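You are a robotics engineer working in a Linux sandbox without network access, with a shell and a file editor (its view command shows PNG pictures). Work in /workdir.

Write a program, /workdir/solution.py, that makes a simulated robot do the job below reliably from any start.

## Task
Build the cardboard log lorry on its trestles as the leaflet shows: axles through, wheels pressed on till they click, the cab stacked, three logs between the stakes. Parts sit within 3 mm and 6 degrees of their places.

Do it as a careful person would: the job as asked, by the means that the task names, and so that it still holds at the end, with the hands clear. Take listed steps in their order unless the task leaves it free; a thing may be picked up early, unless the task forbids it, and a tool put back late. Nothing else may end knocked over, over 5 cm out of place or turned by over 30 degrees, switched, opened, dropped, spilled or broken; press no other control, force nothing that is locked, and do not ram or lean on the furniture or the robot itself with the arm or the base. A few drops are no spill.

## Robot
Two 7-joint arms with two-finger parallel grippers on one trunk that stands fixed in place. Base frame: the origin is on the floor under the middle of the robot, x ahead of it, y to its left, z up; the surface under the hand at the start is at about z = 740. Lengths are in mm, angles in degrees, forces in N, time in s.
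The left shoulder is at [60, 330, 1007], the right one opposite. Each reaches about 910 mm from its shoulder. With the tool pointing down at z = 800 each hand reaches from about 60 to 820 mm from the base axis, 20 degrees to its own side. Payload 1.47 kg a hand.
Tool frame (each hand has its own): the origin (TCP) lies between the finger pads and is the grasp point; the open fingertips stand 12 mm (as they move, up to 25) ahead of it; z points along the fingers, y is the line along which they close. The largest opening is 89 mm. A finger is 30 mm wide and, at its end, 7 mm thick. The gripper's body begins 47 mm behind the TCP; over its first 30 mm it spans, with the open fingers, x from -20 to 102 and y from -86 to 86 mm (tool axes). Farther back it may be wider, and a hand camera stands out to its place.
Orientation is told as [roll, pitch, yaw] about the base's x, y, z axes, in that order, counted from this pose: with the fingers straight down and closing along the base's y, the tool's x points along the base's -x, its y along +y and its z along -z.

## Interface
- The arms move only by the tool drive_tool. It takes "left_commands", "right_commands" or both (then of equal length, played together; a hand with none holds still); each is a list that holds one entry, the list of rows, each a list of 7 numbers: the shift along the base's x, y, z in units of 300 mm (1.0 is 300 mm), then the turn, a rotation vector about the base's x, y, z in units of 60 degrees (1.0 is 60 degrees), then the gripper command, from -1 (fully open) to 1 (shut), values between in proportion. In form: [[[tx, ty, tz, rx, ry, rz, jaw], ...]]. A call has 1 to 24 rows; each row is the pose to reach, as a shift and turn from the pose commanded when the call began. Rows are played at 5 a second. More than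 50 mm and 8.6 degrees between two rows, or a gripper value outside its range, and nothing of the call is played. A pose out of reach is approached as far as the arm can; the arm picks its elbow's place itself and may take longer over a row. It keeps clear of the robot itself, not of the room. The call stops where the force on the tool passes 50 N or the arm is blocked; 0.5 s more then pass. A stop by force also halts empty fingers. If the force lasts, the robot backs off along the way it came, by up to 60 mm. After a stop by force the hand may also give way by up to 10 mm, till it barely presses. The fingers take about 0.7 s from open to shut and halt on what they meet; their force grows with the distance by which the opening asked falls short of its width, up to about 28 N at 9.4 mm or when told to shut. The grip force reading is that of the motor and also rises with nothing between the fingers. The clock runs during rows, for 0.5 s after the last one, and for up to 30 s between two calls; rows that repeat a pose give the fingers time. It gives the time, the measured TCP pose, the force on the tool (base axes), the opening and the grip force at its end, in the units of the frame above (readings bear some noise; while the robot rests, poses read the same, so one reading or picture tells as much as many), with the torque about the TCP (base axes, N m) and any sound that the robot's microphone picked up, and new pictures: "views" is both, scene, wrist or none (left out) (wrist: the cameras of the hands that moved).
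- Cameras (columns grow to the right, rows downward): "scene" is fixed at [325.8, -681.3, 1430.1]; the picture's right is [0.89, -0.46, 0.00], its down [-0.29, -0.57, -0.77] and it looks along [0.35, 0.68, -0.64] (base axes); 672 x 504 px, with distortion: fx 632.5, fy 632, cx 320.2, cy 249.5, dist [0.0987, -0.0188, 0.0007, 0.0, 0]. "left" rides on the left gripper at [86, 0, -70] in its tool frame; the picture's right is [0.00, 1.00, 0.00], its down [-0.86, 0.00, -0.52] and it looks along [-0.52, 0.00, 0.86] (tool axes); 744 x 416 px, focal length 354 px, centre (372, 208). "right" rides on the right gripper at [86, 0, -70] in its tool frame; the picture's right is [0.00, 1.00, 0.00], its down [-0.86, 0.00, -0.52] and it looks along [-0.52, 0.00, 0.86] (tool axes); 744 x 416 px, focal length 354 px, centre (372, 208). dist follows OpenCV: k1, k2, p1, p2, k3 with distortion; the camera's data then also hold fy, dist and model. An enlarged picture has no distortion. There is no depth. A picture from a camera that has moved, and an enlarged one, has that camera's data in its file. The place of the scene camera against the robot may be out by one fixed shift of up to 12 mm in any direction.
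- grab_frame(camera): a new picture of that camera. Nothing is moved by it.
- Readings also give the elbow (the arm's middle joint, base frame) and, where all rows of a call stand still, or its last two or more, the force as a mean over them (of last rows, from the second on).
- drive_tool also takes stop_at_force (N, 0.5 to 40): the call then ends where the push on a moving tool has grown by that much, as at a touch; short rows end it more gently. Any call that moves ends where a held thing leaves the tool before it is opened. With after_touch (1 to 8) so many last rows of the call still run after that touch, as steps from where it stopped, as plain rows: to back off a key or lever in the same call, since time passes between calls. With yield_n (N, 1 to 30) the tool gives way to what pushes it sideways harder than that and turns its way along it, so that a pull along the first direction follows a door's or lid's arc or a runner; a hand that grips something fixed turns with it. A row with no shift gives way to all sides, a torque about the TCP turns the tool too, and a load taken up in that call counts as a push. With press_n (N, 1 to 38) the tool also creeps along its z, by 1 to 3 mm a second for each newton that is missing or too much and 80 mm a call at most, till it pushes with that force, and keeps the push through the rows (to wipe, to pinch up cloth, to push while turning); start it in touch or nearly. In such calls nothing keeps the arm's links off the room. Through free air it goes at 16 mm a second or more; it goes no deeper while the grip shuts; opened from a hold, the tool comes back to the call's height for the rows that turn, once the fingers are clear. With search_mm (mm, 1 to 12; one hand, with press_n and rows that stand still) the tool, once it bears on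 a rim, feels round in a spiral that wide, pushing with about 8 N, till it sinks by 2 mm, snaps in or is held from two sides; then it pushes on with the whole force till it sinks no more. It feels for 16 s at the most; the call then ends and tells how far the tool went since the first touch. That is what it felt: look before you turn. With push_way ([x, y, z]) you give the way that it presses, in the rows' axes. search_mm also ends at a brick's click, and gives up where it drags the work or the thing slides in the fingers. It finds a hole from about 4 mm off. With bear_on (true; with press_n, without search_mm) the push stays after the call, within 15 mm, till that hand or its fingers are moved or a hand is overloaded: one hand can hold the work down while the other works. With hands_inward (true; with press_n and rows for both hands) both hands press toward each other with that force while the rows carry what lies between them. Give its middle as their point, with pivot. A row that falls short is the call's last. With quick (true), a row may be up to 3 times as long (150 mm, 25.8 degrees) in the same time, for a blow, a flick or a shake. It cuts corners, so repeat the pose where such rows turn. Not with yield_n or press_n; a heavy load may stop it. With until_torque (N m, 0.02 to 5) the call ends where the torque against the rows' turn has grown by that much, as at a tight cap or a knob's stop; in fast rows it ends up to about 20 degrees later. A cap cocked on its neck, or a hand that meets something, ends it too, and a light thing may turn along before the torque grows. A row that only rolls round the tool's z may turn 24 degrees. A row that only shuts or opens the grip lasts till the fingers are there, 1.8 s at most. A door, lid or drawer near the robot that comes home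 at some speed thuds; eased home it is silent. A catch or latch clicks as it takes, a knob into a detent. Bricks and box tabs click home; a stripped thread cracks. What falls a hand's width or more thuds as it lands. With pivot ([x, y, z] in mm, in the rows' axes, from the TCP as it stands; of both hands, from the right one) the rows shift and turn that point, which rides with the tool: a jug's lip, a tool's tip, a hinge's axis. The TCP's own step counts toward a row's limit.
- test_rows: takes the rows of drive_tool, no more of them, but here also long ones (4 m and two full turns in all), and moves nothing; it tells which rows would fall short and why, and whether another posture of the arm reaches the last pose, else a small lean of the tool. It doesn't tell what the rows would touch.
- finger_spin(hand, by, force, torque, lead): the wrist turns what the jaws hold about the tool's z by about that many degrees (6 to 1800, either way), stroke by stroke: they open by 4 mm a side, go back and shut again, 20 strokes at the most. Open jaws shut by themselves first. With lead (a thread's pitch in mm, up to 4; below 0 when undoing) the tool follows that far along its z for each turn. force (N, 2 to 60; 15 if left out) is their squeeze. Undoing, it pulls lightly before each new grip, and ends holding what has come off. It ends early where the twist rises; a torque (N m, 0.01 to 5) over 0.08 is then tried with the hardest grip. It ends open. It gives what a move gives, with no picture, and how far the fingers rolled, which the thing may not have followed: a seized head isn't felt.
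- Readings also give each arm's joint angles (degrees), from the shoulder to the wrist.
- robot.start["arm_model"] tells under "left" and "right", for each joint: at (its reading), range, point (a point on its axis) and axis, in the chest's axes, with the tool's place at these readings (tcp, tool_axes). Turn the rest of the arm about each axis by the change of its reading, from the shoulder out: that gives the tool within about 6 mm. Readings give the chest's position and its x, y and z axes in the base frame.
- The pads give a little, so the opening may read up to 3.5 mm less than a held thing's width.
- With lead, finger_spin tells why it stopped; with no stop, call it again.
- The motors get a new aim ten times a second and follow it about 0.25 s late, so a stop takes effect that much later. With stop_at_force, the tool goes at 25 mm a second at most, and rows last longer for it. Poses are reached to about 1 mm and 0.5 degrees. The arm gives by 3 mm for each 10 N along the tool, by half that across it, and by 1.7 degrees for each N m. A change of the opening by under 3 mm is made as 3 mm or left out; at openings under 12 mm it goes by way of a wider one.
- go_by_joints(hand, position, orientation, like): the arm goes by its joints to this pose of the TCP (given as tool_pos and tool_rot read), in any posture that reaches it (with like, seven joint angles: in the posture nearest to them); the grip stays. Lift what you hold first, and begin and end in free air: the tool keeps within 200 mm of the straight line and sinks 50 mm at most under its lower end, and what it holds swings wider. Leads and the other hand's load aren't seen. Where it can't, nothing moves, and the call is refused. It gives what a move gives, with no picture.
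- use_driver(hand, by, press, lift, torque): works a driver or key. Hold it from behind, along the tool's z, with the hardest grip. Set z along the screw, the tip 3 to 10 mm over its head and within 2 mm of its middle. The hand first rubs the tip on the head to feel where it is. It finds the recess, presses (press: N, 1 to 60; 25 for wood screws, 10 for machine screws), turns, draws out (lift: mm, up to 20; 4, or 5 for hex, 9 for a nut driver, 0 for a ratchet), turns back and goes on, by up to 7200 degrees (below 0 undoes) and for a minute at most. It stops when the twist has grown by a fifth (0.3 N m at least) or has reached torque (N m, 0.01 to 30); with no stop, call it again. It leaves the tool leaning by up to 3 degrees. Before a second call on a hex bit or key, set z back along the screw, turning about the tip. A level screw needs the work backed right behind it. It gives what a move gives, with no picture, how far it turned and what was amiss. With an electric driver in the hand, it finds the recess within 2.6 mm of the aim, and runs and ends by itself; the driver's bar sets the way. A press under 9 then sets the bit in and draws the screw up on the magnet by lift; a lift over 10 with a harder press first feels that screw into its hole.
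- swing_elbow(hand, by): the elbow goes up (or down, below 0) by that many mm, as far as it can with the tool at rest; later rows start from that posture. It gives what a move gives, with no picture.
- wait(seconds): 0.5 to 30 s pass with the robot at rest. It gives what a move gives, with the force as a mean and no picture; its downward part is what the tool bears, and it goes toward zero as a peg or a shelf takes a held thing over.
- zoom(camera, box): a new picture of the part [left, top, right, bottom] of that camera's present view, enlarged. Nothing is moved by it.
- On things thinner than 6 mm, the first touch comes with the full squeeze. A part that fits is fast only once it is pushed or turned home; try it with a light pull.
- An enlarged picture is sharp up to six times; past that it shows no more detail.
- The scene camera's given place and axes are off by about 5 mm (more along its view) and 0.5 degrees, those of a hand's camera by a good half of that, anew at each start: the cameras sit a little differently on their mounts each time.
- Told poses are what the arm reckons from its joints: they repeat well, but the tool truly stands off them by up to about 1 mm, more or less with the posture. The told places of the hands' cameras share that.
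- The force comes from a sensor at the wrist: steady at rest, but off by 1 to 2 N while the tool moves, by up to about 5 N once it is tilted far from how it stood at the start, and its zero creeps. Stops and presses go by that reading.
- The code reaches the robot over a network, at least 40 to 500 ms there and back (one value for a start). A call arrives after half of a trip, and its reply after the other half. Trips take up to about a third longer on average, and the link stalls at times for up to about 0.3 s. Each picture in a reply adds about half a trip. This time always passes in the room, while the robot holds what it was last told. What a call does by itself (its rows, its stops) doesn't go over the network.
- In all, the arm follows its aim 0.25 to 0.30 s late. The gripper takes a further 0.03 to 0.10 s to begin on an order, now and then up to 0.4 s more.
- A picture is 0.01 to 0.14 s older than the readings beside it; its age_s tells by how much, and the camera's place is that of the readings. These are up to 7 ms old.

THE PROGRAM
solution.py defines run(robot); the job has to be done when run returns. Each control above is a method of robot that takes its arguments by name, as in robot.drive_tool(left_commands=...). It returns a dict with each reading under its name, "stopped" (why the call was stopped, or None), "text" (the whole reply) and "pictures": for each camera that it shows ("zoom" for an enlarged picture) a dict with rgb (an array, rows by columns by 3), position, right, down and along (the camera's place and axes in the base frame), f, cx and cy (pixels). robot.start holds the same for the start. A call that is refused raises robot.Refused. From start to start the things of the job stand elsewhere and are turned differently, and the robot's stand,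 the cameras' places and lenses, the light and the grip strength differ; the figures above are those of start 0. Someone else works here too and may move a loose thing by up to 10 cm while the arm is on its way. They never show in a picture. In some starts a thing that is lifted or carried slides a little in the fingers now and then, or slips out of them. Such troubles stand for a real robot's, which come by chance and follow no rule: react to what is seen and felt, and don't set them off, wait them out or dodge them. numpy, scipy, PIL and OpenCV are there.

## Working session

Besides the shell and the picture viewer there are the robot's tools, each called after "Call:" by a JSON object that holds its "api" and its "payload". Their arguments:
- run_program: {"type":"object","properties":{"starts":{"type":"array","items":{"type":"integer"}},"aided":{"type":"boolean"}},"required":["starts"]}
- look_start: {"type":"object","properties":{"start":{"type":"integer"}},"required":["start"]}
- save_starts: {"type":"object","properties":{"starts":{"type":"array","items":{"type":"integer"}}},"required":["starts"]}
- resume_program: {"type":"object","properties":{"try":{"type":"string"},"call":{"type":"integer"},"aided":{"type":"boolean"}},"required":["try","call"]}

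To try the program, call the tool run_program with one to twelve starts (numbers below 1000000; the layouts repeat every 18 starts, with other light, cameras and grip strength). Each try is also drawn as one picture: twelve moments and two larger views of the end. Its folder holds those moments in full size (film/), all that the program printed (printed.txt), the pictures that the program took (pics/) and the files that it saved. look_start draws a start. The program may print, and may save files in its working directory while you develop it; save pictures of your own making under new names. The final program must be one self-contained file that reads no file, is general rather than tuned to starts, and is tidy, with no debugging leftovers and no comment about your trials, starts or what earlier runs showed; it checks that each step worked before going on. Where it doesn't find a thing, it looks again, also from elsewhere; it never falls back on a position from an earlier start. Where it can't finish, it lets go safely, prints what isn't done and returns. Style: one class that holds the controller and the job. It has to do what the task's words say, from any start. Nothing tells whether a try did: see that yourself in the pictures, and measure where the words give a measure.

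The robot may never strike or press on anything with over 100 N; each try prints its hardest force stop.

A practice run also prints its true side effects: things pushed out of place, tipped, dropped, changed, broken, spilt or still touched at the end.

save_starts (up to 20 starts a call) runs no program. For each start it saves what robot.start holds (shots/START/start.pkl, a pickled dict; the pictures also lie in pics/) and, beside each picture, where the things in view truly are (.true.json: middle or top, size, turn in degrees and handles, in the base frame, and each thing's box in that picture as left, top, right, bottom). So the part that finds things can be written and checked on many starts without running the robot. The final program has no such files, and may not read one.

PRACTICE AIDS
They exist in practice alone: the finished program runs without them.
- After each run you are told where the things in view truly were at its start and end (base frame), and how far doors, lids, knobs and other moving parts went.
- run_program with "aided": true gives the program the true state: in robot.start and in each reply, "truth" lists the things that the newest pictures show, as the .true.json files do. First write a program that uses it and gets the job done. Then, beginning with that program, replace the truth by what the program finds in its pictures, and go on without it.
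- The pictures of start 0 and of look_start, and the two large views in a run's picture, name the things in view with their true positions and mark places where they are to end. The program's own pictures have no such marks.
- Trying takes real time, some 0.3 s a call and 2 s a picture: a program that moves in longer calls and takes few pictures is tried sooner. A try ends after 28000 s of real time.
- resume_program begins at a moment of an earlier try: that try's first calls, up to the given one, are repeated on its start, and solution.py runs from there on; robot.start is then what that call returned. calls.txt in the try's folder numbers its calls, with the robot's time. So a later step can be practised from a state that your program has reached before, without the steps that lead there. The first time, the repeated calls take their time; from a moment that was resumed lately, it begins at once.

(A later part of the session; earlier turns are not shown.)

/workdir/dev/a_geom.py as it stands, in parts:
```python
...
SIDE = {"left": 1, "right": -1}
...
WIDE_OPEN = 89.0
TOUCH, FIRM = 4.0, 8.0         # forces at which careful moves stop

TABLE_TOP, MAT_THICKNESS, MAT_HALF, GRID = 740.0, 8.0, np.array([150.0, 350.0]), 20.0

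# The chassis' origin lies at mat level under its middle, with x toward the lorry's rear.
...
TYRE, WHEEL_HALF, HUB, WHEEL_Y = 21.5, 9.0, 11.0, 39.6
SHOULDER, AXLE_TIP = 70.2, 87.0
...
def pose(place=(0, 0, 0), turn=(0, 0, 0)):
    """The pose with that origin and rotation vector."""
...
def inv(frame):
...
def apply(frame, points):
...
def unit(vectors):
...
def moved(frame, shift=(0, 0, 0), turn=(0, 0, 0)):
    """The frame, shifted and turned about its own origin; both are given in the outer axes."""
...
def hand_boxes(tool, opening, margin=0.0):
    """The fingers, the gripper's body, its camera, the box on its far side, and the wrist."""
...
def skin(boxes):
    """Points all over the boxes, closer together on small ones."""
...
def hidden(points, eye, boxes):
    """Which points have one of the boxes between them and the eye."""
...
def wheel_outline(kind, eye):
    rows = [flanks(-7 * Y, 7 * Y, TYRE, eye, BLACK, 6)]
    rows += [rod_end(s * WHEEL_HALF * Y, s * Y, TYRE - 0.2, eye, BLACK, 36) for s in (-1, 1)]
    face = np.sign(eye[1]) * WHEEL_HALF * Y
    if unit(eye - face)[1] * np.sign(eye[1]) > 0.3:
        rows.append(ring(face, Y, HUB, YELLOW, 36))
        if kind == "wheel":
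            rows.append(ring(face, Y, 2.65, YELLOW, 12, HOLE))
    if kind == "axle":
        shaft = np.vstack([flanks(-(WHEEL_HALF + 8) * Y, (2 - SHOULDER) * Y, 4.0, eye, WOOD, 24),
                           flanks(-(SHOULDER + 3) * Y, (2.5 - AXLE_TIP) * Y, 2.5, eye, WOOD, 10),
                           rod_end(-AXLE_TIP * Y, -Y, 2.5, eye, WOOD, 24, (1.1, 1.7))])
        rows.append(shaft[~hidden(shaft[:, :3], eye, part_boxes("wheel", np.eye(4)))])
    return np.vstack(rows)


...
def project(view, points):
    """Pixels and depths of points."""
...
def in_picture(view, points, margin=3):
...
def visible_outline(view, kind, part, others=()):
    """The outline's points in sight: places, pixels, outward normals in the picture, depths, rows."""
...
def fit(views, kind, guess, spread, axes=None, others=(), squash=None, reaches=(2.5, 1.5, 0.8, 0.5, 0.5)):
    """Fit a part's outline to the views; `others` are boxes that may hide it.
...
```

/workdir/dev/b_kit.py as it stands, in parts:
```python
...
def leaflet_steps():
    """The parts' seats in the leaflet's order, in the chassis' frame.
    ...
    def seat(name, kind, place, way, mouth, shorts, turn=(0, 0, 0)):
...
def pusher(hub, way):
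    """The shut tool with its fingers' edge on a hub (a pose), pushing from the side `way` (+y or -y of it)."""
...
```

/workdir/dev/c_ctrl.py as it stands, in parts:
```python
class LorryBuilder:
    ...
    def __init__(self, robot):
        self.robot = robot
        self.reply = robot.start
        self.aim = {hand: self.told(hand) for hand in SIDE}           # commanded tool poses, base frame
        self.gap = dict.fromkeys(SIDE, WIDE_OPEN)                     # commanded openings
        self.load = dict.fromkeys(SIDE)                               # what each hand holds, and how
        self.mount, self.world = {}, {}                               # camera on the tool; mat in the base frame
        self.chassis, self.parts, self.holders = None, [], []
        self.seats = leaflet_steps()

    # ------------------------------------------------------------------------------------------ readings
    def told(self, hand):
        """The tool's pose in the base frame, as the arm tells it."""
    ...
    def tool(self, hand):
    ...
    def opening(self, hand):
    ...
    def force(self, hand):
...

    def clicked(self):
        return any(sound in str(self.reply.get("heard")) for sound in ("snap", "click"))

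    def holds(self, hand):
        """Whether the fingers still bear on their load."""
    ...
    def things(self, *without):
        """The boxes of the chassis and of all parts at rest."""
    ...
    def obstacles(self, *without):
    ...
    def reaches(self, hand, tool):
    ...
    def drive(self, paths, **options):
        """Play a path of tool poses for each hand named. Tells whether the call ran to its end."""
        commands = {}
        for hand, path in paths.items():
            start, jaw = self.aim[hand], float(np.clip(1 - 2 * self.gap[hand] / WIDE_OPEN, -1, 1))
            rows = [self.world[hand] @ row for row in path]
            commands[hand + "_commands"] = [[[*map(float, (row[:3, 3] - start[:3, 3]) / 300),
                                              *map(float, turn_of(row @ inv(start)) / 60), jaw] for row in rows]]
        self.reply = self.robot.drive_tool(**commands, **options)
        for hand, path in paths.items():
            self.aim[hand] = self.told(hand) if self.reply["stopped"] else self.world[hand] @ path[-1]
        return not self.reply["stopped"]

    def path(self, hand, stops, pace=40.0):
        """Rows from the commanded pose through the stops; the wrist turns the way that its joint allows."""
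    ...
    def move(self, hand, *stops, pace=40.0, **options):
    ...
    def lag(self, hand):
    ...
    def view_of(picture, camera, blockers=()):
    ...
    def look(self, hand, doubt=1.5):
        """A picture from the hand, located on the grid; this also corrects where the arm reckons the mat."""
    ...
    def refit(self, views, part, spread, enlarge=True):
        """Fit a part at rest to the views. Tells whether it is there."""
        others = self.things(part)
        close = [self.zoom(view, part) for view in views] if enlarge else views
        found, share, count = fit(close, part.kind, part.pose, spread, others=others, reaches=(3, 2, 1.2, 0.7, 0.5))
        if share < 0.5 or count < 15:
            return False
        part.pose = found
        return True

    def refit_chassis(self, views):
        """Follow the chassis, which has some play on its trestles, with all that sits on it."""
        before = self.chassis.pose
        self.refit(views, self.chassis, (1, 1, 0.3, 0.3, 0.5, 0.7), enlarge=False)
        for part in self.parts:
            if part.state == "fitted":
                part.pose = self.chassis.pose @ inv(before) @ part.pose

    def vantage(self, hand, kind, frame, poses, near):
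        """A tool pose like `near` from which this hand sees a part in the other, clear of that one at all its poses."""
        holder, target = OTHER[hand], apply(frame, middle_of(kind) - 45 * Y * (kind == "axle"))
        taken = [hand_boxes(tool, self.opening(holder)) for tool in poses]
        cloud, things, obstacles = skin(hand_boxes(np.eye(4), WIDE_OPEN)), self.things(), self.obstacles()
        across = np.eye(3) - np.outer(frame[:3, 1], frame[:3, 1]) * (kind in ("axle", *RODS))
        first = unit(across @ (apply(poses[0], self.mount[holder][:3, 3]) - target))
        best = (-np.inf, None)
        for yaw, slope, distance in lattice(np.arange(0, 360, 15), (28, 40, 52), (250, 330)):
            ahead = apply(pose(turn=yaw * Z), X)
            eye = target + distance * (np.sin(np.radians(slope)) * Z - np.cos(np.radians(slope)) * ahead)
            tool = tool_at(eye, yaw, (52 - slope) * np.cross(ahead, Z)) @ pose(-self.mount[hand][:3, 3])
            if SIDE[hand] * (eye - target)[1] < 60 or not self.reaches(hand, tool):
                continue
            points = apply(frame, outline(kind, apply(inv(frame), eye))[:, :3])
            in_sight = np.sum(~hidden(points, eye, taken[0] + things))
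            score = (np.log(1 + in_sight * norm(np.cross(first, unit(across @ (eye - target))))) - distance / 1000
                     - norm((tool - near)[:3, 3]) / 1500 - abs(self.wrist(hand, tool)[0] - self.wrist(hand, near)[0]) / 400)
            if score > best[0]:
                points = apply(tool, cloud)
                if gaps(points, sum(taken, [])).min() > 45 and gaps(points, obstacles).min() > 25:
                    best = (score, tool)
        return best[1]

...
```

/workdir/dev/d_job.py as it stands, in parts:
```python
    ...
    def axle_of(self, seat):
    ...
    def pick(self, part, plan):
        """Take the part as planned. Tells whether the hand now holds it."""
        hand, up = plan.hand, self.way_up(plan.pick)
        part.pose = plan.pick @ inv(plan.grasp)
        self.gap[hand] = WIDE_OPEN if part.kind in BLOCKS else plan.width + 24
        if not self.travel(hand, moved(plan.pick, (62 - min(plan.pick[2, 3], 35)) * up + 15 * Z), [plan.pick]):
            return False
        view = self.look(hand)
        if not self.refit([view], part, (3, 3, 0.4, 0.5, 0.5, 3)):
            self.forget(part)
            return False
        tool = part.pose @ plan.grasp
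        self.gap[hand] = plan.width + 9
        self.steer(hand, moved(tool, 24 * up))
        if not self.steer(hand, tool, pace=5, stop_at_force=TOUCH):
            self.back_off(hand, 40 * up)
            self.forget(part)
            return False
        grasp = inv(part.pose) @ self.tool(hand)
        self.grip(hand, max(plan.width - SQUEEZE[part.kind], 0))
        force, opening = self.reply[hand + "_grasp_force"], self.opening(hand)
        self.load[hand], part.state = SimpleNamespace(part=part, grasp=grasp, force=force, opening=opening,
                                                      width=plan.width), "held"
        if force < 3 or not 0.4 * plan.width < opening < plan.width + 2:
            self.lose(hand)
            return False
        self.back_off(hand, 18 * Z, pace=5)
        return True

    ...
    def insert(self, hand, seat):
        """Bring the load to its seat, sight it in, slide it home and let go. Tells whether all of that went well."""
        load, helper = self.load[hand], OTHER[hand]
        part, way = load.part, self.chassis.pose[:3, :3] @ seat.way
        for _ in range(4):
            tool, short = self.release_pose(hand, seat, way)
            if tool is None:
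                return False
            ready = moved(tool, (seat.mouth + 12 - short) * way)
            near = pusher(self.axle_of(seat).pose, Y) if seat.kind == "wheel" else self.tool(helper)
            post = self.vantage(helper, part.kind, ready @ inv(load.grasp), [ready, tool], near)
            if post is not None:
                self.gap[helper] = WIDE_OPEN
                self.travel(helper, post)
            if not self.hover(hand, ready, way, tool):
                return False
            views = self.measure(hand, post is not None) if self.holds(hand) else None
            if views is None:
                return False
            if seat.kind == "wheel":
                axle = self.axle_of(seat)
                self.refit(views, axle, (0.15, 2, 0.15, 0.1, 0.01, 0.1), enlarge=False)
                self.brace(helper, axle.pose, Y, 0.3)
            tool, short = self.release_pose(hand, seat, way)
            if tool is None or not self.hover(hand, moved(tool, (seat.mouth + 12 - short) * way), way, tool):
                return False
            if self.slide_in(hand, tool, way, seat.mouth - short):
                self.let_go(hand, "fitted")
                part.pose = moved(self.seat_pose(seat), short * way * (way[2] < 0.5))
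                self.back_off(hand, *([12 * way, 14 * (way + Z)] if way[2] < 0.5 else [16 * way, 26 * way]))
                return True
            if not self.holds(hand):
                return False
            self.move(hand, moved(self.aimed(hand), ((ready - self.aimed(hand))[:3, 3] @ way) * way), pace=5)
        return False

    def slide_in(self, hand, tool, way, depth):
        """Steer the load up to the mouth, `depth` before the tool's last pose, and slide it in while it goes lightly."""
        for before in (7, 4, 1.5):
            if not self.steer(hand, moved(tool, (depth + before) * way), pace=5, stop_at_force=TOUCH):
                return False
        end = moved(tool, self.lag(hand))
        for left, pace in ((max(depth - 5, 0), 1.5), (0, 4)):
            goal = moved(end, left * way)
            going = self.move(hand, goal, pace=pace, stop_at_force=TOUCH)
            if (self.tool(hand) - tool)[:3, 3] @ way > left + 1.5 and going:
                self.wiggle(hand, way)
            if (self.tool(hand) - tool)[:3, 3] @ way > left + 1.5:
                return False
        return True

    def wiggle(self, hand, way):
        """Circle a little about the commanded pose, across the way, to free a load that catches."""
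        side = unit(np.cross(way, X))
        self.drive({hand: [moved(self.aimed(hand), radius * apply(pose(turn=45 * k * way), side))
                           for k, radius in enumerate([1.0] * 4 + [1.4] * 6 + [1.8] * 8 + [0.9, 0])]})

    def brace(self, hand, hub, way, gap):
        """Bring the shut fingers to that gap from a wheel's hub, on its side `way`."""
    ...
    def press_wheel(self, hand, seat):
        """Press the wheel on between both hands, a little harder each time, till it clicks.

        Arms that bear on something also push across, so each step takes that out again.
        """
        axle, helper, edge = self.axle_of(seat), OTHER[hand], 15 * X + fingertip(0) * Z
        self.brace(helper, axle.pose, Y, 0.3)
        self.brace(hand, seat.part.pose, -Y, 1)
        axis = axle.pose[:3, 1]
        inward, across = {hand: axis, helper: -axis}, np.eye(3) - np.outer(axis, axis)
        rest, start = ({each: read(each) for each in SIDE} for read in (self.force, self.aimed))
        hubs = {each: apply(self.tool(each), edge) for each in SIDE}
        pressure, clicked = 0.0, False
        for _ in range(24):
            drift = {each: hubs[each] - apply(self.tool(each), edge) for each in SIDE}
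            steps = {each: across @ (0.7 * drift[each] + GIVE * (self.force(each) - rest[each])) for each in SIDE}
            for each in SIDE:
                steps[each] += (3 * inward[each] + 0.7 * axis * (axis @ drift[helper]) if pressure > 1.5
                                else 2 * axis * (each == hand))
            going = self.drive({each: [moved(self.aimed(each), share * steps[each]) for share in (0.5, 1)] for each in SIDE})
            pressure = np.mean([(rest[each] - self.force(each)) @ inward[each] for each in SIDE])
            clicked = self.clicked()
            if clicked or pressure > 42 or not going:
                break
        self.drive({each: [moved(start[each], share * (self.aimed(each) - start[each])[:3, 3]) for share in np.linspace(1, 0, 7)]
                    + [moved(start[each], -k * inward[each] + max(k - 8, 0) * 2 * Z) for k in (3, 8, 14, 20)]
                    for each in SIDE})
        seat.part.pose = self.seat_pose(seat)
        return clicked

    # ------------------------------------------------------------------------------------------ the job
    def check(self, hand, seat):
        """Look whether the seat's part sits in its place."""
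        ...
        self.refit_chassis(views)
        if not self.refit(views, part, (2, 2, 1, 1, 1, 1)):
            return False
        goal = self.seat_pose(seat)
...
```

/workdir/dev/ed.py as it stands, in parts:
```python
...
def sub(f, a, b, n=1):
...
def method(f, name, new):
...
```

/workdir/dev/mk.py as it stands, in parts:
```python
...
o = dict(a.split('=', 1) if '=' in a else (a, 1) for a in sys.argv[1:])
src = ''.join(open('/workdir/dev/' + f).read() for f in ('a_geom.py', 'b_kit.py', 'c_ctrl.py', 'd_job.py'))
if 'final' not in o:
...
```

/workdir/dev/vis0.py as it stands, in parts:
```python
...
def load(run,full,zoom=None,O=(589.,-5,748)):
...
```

View /tmp/m.jpg

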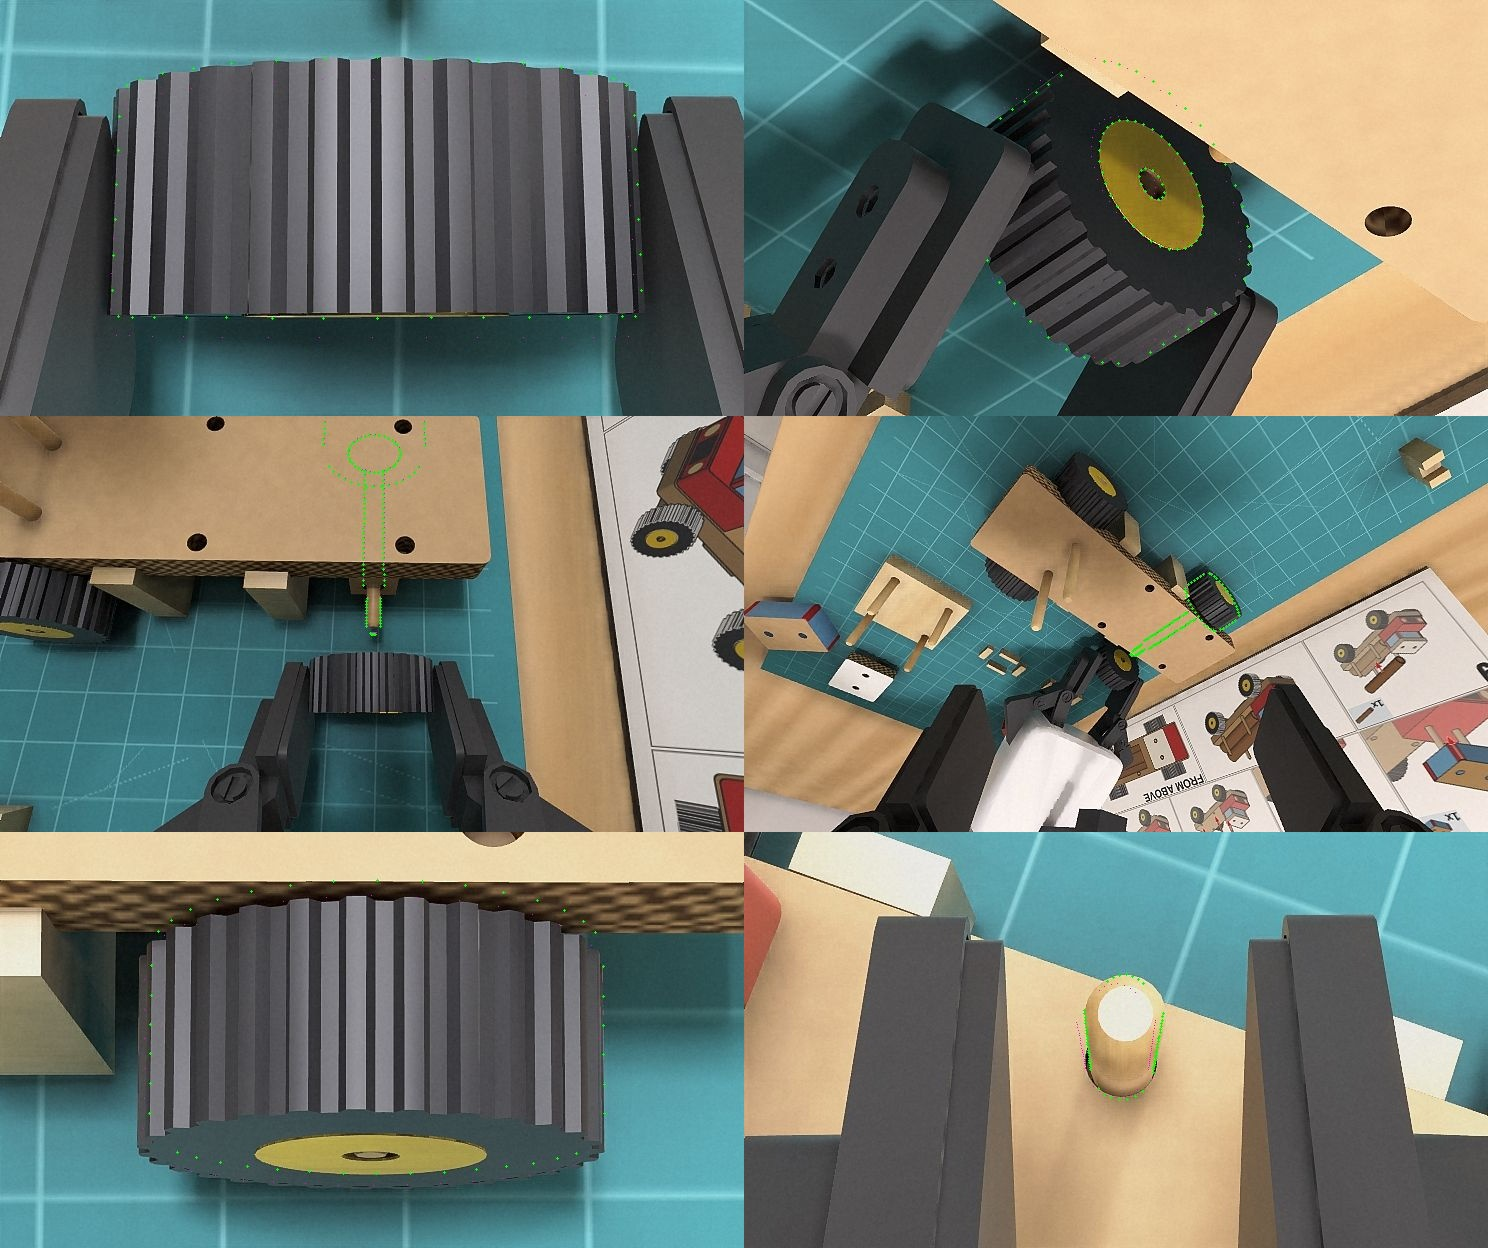

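```bash
cd /workdir/dev; python - <<'EOF'
from ed import *
sub('a_geom.py', 'face = np.sign(eye[1]) * WHEEL_HALF * Y', 'face = np.sign(eye[1]) * (WHEEL_HALF + 0.35) * Y')
sub('a_geom.py', "TOUCH, FIRM = 4.0, 8.0         # forces at which careful moves stop\n", """TOUCH, FIRM = 4.0, 8.0         # forces at which careful moves stop
# Where a part that meets a rim is tried next: distance from the first aim, and direction.
PECKS = [(0, 0)] + [(1.2, turn) for turn in (0, 180, 90, 270)] + [(2.1, turn) for turn in (45, 225, 135, 315, 0, 180, 90, 270)]
""")
sub('c_ctrl.py', '''        for hand, path in paths.items():
            self.aim[hand] = self.told(hand) if self.reply["stopped"] else self.world[hand] @ path[-1]
        return''', '''        self.clicks += any(sound in str(self.reply.get("heard")) for sound in ("snap", "click"))
        if self.reply["stopped"]:
            self.aim = {hand: self.told(hand) for hand in SIDE}
        else:
            self.aim.update({hand: self.world[hand] @ path[-1] for hand, path in paths.items()})
        return''')
sub('c_ctrl.py', '''    def clicked(self):
        return any(sound in str(self.reply.get("heard")) for sound in ("snap", "click"))

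''', '')
sub('c_ctrl.py', "        self.seats = leaflet_steps()\n", "        self.seats, self.clicks = leaflet_steps(), 0\n")
method('c_ctrl.py', 'zoom', '''
    def zoom(self, view, points, margin=6.0):
        """An enlarged picture of those points, from where the view was taken."""
        points = points[in_picture(view, points)]
        if len(points) == 0:
            return view
        pixels, depth = project(view, points)
        size = np.array(view.rgb.shape[1::-1], float)
        low, high = pixels.min(axis=0), pixels.max(axis=0)
        share = max(((high - low + 2 * margin * view.f / depth.mean()) / size).max(), 1 / 6)
        if share > 0.6:
            return view
        half = size / 2 * share
        middle = np.clip((low + high) / 2, half, size - half)
        reply = self.robot.zoom(camera=view.hand, box=[float(v) for v in (*(middle - half), *(middle + half))])
        return self.view_of(reply["pictures"]["zoom"], view.pose, view.blockers)

    def close_ups(self, views, part):
        return [self.zoom(view, visible_outline(view, part.kind, part.pose, self.things(part))[0]) for view in views]
''')
method('c_ctrl.py', 'refit', '''
    def refit(self, views, part, spread):
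        """Fit a part at rest to the views. Tells whether it is there."""
        found, share, count = fit(views, part.kind, part.pose, spread, others=self.things(part), reaches=(3, 2, 1.2, 0.7, 0.5))
        if share < 0.5 or count < 15:
            return False
        part.pose = found
        return True
''')
sub('c_ctrl.py', "(1, 1, 0.3, 0.3, 0.5, 0.7), enlarge=False)", "(1, 1, 0.3, 0.3, 0.5, 0.7))")
sub('c_ctrl.py', "        close = [self.zoom(view, part) for view in views]\n", "        close = self.close_ups(views, part)\n")
sub('c_ctrl.py', "def vantage(self, hand, kind, frame, poses, near):", "def vantage(self, hand, kind, frame, poses, near, marks):")
sub('c_ctrl.py', '''"""A tool pose like `near` from which this hand sees a part in the other, clear of that one at all its poses."""''',
 '''"""A tool pose like `near` from which this hand sees the marks and a part that the other hand holds.

        It is clear of the other hand at all of its `poses`.
        """''')
sub('c_ctrl.py', "if SIDE[hand] * (eye - target)[1] < 60 or not self.reaches(hand, tool):", "if SIDE[hand] * (eye - target)[1] < 50 or not self.reaches(hand, tool) or hidden(marks, eye, things).any():")
sub('c_ctrl.py', "taken = [hand_boxes(tool, self.opening(holder)) for tool in poses]\n        cloud, things, obstacles = skin(hand_boxes(np.eye(4), WIDE_OPEN)), self.things(), self.obstacles()", "taken = [hand_boxes(tool, self.opening(holder)) for tool in poses]\n        cloud, things, obstacles = skin(hand_boxes(np.eye(4), WIDE_OPEN)), self.things(), self.obstacles()")
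sub('d_job.py', '''        view = self.look(hand)
        if not self.refit([view], part, (3, 3, 0.4, 0.5, 0.5, 3)):''', '''        if not self.refit(self.close_ups([self.look(hand)], part), part, (3, 3, 0.4, 0.5, 0.5, 3)):''')
sub('d_job.py', "if not self.refit(views, part, (2, 2, 1, 1, 1, 1)):", "if not self.refit(self.close_ups(views, part), part, (2, 2, 1, 1, 1, 1)):")
sub('d_job.py', '''            near = pusher(self.axle_of(seat).pose, Y) if seat.kind == "wheel" else self.tool(helper)
            post = self.vantage(helper, part.kind, ready @ inv(load.grasp), [ready, tool], near)
''', '''            near, peg = self.tool(helper), np.zeros((0, 3))
            if seat.kind == "wheel":
                axle = self.axle_of(seat)
                near, peg = pusher(axle.pose, Y), apply(axle.pose, [(0, k - AXLE_TIP, 4.5) for k in (0, 8)])
            post = self.vantage(helper, part.kind, ready @ inv(load.grasp), [ready, tool], near, peg)
''')
sub('d_job.py', '''                axle = self.axle_of(seat)
                self.refit(views, axle, (0.15, 2, 0.15, 0.1, 0.01, 0.1), enlarge=False)
                self.brace(helper, axle.pose, Y, 0.3)
''', '''                self.refit([self.zoom(view, peg, 12) for view in views], axle, (0.5, 2, 0.5, 0.3, 0.01, 0.3))
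                self.brace(helper, axle.pose, Y, 0.5)
''')
method('d_job.py', 'slide_in', '''
    def slide_in(self, hand, tool, way, depth):
        """Steer the load up to the mouth, `depth` before the tool's last pose, and slide it in while it goes lightly."""
        lags = []
        for before in (9, 6, 3):
            aim = moved(tool, np.mean(lags or [self.lag(hand)], axis=0))
            if not self.move(hand, moved(aim, (depth + before) * way), pace=5, stop_at_force=TOUCH):
                return False
            lags.append(self.lag(hand))
        rest, entered = self.force(hand), max(depth - 5, 0)
        for distance, turn in PECKS:
            aim = moved(tool, np.mean(lags, axis=0) + distance * apply(pose(turn=turn * way), unit(np.cross(X, way))))
            going = self.move(hand, moved(aim, (depth + 3) * way), moved(aim, entered * way), pace=1.5, stop_at_force=FIRM)
            if going and (self.force(hand) - rest) @ way < 1.2:
                self.move(hand, aim, pace=4, stop_at_force=FIRM)
                return (self.tool(hand) - tool)[:3, 3] @ way < 1.5
            self.move(hand, moved(aim, (depth + 4) * way), pace=4)
            if not self.holds(hand):
                break
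        return False
''')
s = open('d_job.py').read()
import re
s = re.sub(r'    def wiggle\(.*?(?=    def )', '', s, flags=re.S)
open('d_job.py', 'w').write(s)
sub('d_job.py', '''        pressure, clicked = 0.0, False
''', '''        pressure, clicks = 0.0, self.clicks
''')
sub('d_job.py', '''            clicked = self.clicked()
            if clicked or pressure''', '''            if self.clicks > clicks or pressure''')
sub('d_job.py', "        return clicked\n", "        return self.clicks > clicks\n")
EOF
python mk.py stop=bonnet
```

```text
1561 lines
```

Call:
{"api": "run_program", "payload": {"starts": [18,20]}}

```text
start 18: the program ran to its end; ended at 382 s after 197 calls; force stops 1, the hardest at 122 N; side effects: none; picture: runs/013_start18/film.png
truly, at the start (base frame, mm): wheel axle middle [609.0, 197.0, 770.0], turned -94.0 degrees; wheel axle middle [684.0, 197.0, 770.0], turned -94.0 degrees; bonnet middle [706.0, -105.0, 759.0], turned 8.0 degrees; window block middle [656.0, -265.0, 758.0], turned 147.0 degrees; cab roof middle [519.0, -275.0, 760.0], turned -90.0 degrees; stake middle [537.0, -130.0, 773.0], turned -90.0 degrees; stake middle [537.0, -174.0, 773.0], turned -90.0 degrees; stake middle [493.0, -130.0, 773.0], turned -90.0 degrees; stake middle [493.0, -174.0, 773.0], turned -90.0 degrees; log middle [517.0, 295.0, 761.0], turned -90.0 degrees; log middle [517.0, 230.0, 761.0], turned -90.0 degrees; log middle [517.0, 165.0, 761.0], turned -90.0 degrees; wheel middle [609.0, -164.0, 770.0], turned 160.0 degrees; wheel middle [684.0, -164.0, 770.0], turned 160.0 degrees; lorry chassis middle [614.0, -5.0, 803.0], turned -90.0 degrees; lorry board middle [589.0, -5.0, 763.0], turned -90.0 degrees
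truly, at the end (base frame, mm): wheel axle middle [677.0, -2.0, 776.0], turned 0.0 degrees; wheel axle middle [553.0, 7.0, 782.0], turned 180.0 degrees; bonnet middle [608.0, -314.0, 759.0], turned 0.0 degrees; window block middle [657.0, -264.0, 758.0], turned 147.0 degrees; cab roof middle [520.0, -274.0, 760.0], turned -90.0 degrees; stake middle [539.0, -131.0, 773.0], turned -90.0 degrees; stake middle [539.0, -173.0, 773.0], turned -91.0 degrees; stake middle [495.0, -131.0, 773.0], turned -92.0 degrees; stake middle [495.0, -175.0, 773.0], turned -92.0 degrees; log middle [519.0, 293.0, 761.0], turned -90.0 degrees; log middle [519.0, 230.0, 761.0], turned -90.0 degrees; log middle [519.0, 163.0, 761.0], turned -90.0 degrees; wheel middle [533.0, -79.0, 757.0], turned 105.0 degrees; wheel middle [677.0, -42.0, 776.0], turned 0.0 degrees; lorry chassis middle [616.0, -2.0, 811.0], turned -90.0 degrees; lorry board middle [591.0, -6.0, 763.0], turned -90.0 degrees
check failed rear axle
check failed rear wheel
Stopped: stop
Not done: bonnet, window, roof, stake 1, stake 2, stake 3, stake 4, log 1, log 2, log 3

start 20: the program ran to its end; ended at 301 s after 188 calls; force stops 0; side effects: none; picture: runs/013_start20/film.png
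truly, at the start (base frame, mm): wheel axle middle [559.0, 197.0, 770.0], turned -90.0 degrees; wheel axle middle [634.0, 197.0, 770.0], turned -90.0 degrees; bonnet middle [591.0, -90.0, 759.0], turned -68.0 degrees; window block middle [383.0, -213.0, 756.0], turned -94.0 degrees; cab roof middle [469.0, -275.0, 760.0], turned -90.0 degrees; stake middle [487.0, -130.0, 773.0], turned -90.0 degrees; stake middle [487.0, -174.0, 773.0], turned -90.0 degrees; stake middle [443.0, -130.0, 773.0], turned -90.0 degrees; stake middle [443.0, -174.0, 773.0], turned -90.0 degrees; log middle [467.0, 295.0, 761.0], turned -90.0 degrees; log middle [467.0, 230.0, 761.0], turned -90.0 degrees; log middle [467.0, 165.0, 761.0], turned -90.0 degrees; wheel middle [559.0, -164.0, 770.0], turned 44.0 degrees; wheel middle [634.0, -164.0, 770.0], turned 44.0 degrees; lorry chassis middle [564.0, -5.0, 803.0], turned -90.0 degrees; lorry board middle [539.0, -5.0, 763.0], turned -90.0 degrees
truly, at the end (base frame, mm): wheel axle middle [626.0, -6.0, 771.0], turned 0.0 degrees; wheel axle middle [502.0, -5.0, 771.0], turned 180.0 degrees; bonnet middle [610.0, -256.0, 759.0], turned -90.0 degrees; window block middle [383.0, -214.0, 756.0], turned -94.0 degrees; cab roof middle [469.0, -276.0, 760.0], turned -90.0 degrees; stake middle [487.0, -131.0, 773.0], turned -90.0 degrees; stake middle [487.0, -175.0, 773.0], turned -90.0 degrees; stake middle [443.0, -131.0, 773.0], turned -90.0 degrees; stake middle [443.0, -175.0, 773.0], turned -90.0 degrees; log middle [467.0, 294.0, 761.0], turned -90.0 degrees; log middle [467.0, 229.0, 761.0], turned -90.0 degrees; log middle [467.0, 164.0, 761.0], turned -90.0 degrees; wheel middle [502.0, -45.0, 771.0], turned 180.0 degrees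; wheel middle [626.0, -45.0, 771.0], turned 0.0 degrees; lorry chassis middle [564.0, -5.0, 803.0], turned -90.0 degrees; lorry board middle [539.0, -6.0, 763.0], turned -90.0 degrees
Stopped: stop
Not done: bonnet, window, roof, stake 1, stake 2, stake 3, stake 4, log 1, log 2, log 3
```

```bash
cd /workdir/dev; ls ../runs | tail -2; for r in 013_start18 013_start20; do ./lg.sh $r "INSTALL front axle" | grep -v "measure\|let_go\|= check\|= insert True\|= pick True\|^[0-9]* check\|^[0-9]* insert\|chassis at\|brace\|>[LR]2 .* w 0.0 [^h]*$" | cut -c1-140; done
```

```text
013_start18
013_start20
18 ==== INSTALL front axle
18 set_aside bonnet[114.8 -88. -0.5]
18 pick bonnet[114.8 -88. -0.5] plan(right 0.3 w56 room 12.7 pick y98 l0 put y90 l0)
20 locate right True [0.91 -1.13 -0.4] [0.27 -0.31 -0.25]
21 fit#1 bonnet at [114.85 -88.05 -0.13] d [0.09 -0.06 0.36] r [0.12 0.07 -0.08] q 1.00 n 146
25 lay_down right [22. -298. 0.]
29 = lay_down True
29 pick axle[95.1 241.2 21.6] plan(left 3.5 w43 room 4.0 pick y90 l45 put y90 l45)
32 fit#2 axle at [95.04 241.06 21.6] d [-0.02 -0.1 0.01] r [-0.04 0. -0.19] q 0.78 n 91
36 = vantage [52.9 -70.8 143.]
42 fit#3 axle at [-38.09 128.49 22.58] d [0.41 1.09 0.62] r [0.05 -0.36 -0.58] q 0.77 n 181
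42 slide_in left [-36.3 68.5 37.7] [-0. 1. -0.] 67.40
47 = slide_in True
49 push_axle left front axle
56 fit#6 axle at [-36.99 38.62 23.37] d [0.44 -0.5 -0.06] r [0.34 0.01 -0.14] q 0.60 n 25
56 offset axle [0.44 -0.51 -0.06] 0.67 mm 0.4 deg
56 ==== INSTALL rear axle
56 pick axle[20.1 241.2 21.5] plan(left 4.4 w43 room 3.5 pick y90 l45 put y91 l45)
59 fit#7 axle at [19.92 241.09 21.46] d [-0.14 -0.11 -0.03] r [-0.04 0. -0.03] q 0.74 n 87
63 = vantage [-40.2 -41.8 143.5]
68 locate right True [0.25 -0.4 1.83] [-0.42 -0.06 -0.06]
69 fit#8 axle at [84.24 130.33 23.5] d [-0.02 0.74 0.16] r [0.11 -0.76 -0.19] q 0.74 n 173
69 slide_in left [86.9 68.7 37.7] [-0.01 1. 0.] 67.40
74 = slide_in True
76 push_axle left rear axle
83 fit#11 axle at [87.57 38.12 23.29] d [0.21 -1.27 -0.24] r [-0.58 0. -0.22] q 0.47 n 14
83 ==== INSTALL front wheel
83 pick wheel[20. -158.8 22.] plan(right 8.2 w43 room 4.2 pick y90 l46 put y-90 l45)
83 park left
86 locate right True [0.16 -0.32 -1.91] [0.3 0.55 0.13]
87 fit#12 wheel at [19.33 -158.43 21.9] d [-0.71 0.37 -0.05] r [0.16 -0. 0.39] q 0.88 n 37
 [-37.01 -39.56 27.34]]
91 = vantage [47.8 16.6 217.6]
91 park right
94 park left
98 locate right True [-2.37 1.02 0.28] [-0.14 -0.42 -0.18]
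99 locate left True [1.12 1.52 0.51] [-0.03 -0. 0.02]
100 fit#13 wheel at [-37.14 -65.7 19.58] d [-1.2 0.84 -0.37] r [-0.11 0.9 -0.23] q 0.79 n 33
101 fit#15 axle at [-36.61 42. 23.27] d [-0.01 2.91 0.05] r [-0.02 0. -0.06] q 1.00 n 27
104 slide_in right [-38.4 -62.8 40.4] [-0. -1. -0.] 10.80
108 >R7 [-37.39 -70.75 40.42] y-90 l44 err [1.21 -1.67 -0.26] F [0.92 -2.9 -0.59] w 43.2 g 27.9 8.0 
111 = slide_in True
113 press_wheel right front wheel
135 >L2 [-38.55 77.53 35.71] y92 l32 err [7.44 39.06 -4.11] F [-0. 1.2 0.3] w 0.0 g 23.5 stopped in row 2 (right hand): the arm was blocked;
135 >R2 [-36.56 -70.35 33.62] y-93 l33 err [13.91 -39.6 -9.59] F [1.11 -1.4 -0.39] w 0.0 g 22.7 stopped in row 2 (right hand): the arm was b
136 = press_wheel False
137 locate right True [-0.59 -2.53 0.37] [0.1 0.09 0.17]
138 fit#17 wheel at [-36.61 -39.75 22.77] d [-0.08 -1.47 -0.45] r [0.31 0. 0.1] q 0.62 n 20
138 offset wheel [-0.1 -1.47 -0.45] 1.54 mm 0.3 deg
138 ==== INSTALL rear wheel
138 pick wheel[94.9 -158.8 21.9] plan(right 4.0 w43 room 4.5 pick y-91 l44 put y-89 l45)
140 locate right True [-1.44 -1.14 -0.81] [-0.2 -0.14 -0.08]
141 fit#18 wheel at [94.52 -159.58 21.81] d [-0.35 -0.77 -0.13] r [0.44 0. 0.89] q 0.67 n 28
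 [87.6 -38.56 27.62]]
145 = vantage [-94.6 -18.7 152.2]
150 locate left True [-3.04 -3.87 -0.64] [-0.05 -0.03 0.06]
152 fit#19 wheel at [89.66 -66.09 23.41] d [0.33 0.46 0.87] r [-0.31 1.95 0.09] q 0.63 n 48
154 fit#21 axle at [86.76 40.5 23.1] d [0.19 0.05 -0.14] r [0.06 -0. 0.11] q 0.43 n 20
155 >L15 [84.44 88.27 69.4] y91 l35 err [-1.43 -1.46 -0.37] F [0.1 0.2 0.2] w 0.0 g 23.1 stops so far: 1
157 slide_in right [88.1 -64. 38.1] [0.02 -1. -0.] 10.80
174 = slide_in True
176 press_wheel right rear wheel
192 >L2 [86.71 77.83 36.21] y92 l33 err [5.87 24.63 0.44] F [1.1 0.8 -0.4] w 0.0 g 22.9 stopped in row 2 (left hand): the force on the tool 
192 >R2 [88.76 -70.57 35.06] y-90 l33 err [7.56 -19.31 -1.51] F [1.09 1.51 -1.1] w 0.0 g 21.6 stopped in row 2 (left hand): the force on the
193 >L11 [83.64 93.85 56.49] y91 l35 err [-1.34 -1.1 -2.08] F [0.5 0. 0.1] w 0.0 g 22.6 stops so far: 2, the hardest at 122 N
193 >R11 [88.07 -103.23 57.93] y-89 l35 err [0.12 -1.74 -0.67] F [0.8 0.5 -0.7] w 0.0 g 21.4 stops so far: 2, the hardest at 122 N
193 = press_wheel True
194 locate right True [-0.05 2.51 0.08] [0.09 0. 0.1]
195 fit#23 wheel at [86.96 -38.38 22.98] d [-0.67 0.36 -0.1] r [-0.19 -0. -0.43] q 0.21 n 9
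195 ==== INSTALL bonnet
195 park left
196 >L8 [-92.02 308.46 197.82] y80 l1 err [-2.02 -1.54 -2.18] F [0.1 0.1 0.4] w 0.0 g 22.1 stops so far: 2, the hardest at 122 N
196 park right
197 >R8 [-88.67 -312.11 198.91] y-80 l0 err [1.33 -2.11 -1.09] F [-0.2 -0. -0.4] w 0.0 g 21.2 stops so far: 2, the hardest at 122 N
197 END
18 ==== INSTALL front axle
18 set_aside bonnet[63. -80.9 -0.3]
18 pick bonnet[63. -80.9 -0.3] plan(right 0.2 w68 room 13.5 pick y112 l0 put y90 l0)
21 fit#1 bonnet at [63.03 -81.04 -0.13] d [0.01 -0.09 0.16] r [-0.12 0.09 0.02] q 1.00 n 152
25 lay_down right [84. -250. 0.]
29 = lay_down True
29 pick axle[95. 241. 21.8] plan(left 3.5 w43 room 4.3 pick y90 l45 put y90 l45)
32 fit#2 axle at [95.36 241.48 21.88] d [0.4 0.45 0.06] r [-0.44 0. -0.12] q 0.85 n 99
36 = vantage [89.9 -43.5 149.4]
42 fit#3 axle at [-35.69 127.71 23.15] d [2.22 -0.48 0.51] r [-0.13 -0.39 0.28] q 0.81 n 193
42 slide_in left [-37.1 68.5 36.9] [-0. 1. 0.] 67.40
47 >L16 [-37.23 117.24 36.13] y91 l45 err [0.32 48.62 -0.3] F [-0. 1.2 0.2] w 38.5 g 26.1 8.0 stopped in row 7 (left hand): the force on the
47 = slide_in False
48 = vantage [90.1 -43.6 149.5]
52 fit#5 axle at [-37.91 128.83 22.44] d [0.16 0.02 0.28] r [0.01 0.01 0.05] q 0.85 n 205
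52 slide_in left [-37.8 68.3 37.] [-0. 1. 0.] 67.40
57 = slide_in True
59 push_axle left front axle
66 fit#8 axle at [-37.8 37.49 22.57] d [-0.46 -1.36 -0.63] r [-0.1 -0. -0.08] q 0.60 n 18
66 offset axle [-0.48 -1.35 -0.62] 1.56 mm 0.1 deg
66 ==== INSTALL rear axle
66 pick axle[20. 241.1 21.8] plan(left 4.4 w43 room 3.5 pick y90 l45 put y91 l45)
69 fit#9 axle at [19.98 241.5 21.85] d [-0.04 0.43 0.05] r [-0.42 0. -0.11] q 0.81 n 95
73 = vantage [-88. 38.9 149.6]
80 fit#10 axle at [85.37 128.66 23.61] d [-1.66 0.04 2.75] r [0.14 3.55 -0.19] q 0.80 n 182
80 slide_in left [85.9 70.8 37.9] [-0.02 1. 0.] 67.40
85 = slide_in True
87 push_axle left rear axle
94 fit#13 axle at [87.64 38.68 23.19] d [0.97 -0.54 -0.15] r [-0.04 0. 0.08] q 0.50 n 21
94 offset axle [0.97 -0.54 -0.15] 1.12 mm 0.1 deg
94 ==== INSTALL front wheel
94 pick wheel[20. -158.8 22.] plan(right 5.6 w43 room 4.5 pick y-90 l44 put y-90 l45)
96 locate right True [-1.55 0.23 -0.6] [0.22 -0.16 -0.1]
97 fit#14 wheel at [19.69 -159.08 21.67] d [-0.32 -0.29 -0.31] r [0.02 0. 0.25] q 0.76 n 32
 [-37.45 -40.96 27.55]]
101 = vantage [-170. 7.4 187.3]
108 fit#15 wheel at [-36.9 -69.14 23.84] d [-0.75 0.37 0.13] r [0.12 1.56 -0.21] q 0.65 n 81
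110 fit#17 axle at [-37.28 39.5 23.73] d [-0.02 1.62 0.69] r [-0.36 0. -0.] q 1.00 n 43
113 slide_in right [-38.1 -64.1 37.1] [-0. -1. -0.] 10.80
118 = slide_in True
120 press_wheel right front wheel
134 >L2 [-36.49 74.37 35.47] y91 l35 err [4.46 13.21 -1.08] F [0.95 20.5 0.96] w 0.0 g 22.2 heard: snap
134 >R2 [-36.83 -72.98 36.23] y-91 l34 err [4.18 -16.84 -1.32] F [-1.13 -22.7 1.8] w 0.0 g 21.9 heard: snap
135 = press_wheel True
137 fit#19 wheel at [-37.36 -39.75 24.52] d [-0.03 0.28 0.3] r [0.09 0. 0.23] q 0.60 n 25
137 offset wheel [-0.02 0.28 0.3] 0.42 mm 0.2 deg
137 ==== INSTALL rear wheel
137 pick wheel[94.9 -158.8 22.] plan(right 3.9 w43 room 4.5 pick y-91 l44 put y-90 l45)
140 fit#20 wheel at [95.36 -159.01 22.07] d [0.46 -0.19 0.07] r [0. 0. 0.62] q 0.74 n 31
 [86.68 -40.22 27.54]]
144 = vantage [29.4 31.5 215.6]
152 fit#21 wheel at [87.65 -68.72 22.85] d [-1.56 0.68 0.12] r [-0.63 1.39 0.52] q 0.69 n 82
154 fit#23 axle at [86.46 40.38 23.88] d [0.03 1.57 0.7] r [-0.37 0. 0.04] q 0.87 n 34
158 slide_in right [86.2 -63.3 38.6] [0. -1. -0.] 10.80
162 >R7 [86.53 -71.32 38.91] y-89 l43 err [0.33 -2.41 0.35] F [0.11 -4.5 -0.5] w 43.0 g 28.2 8.0 
164 >R8 [87.14 -71.41 37.32] y-89 l43 err [0.94 -2.51 -0.05] F [0.21 -4.1 -0.1] w 43.0 g 28.4 8.0 
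167 = slide_in True
169 press_wheel right rear wheel
183 >L2 [87.31 74.81 35.02] y91 l35 err [5.37 12.23 -1.39] F [-0.26 17.8 0.87] w 0.0 g 21.8 heard: snap
183 >R2 [87.04 -72.61 36.41] y-91 l34 err [3.86 -18.3 -0.34] F [-0.36 -19.7 -0.22] w 0.0 g 22.2 heard: snap
184 = press_wheel True
186 fit#25 wheel at [86.48 -39.03 25.18] d [-0.07 -0.35 0.7] r [0.96 0. 0.36] q 0.57 n 24
186 offset wheel [-0.07 -0.35 0.7] 0.79 mm 1.0 deg
186 ==== INSTALL bonnet
186 park left
187 park right
188 END
```

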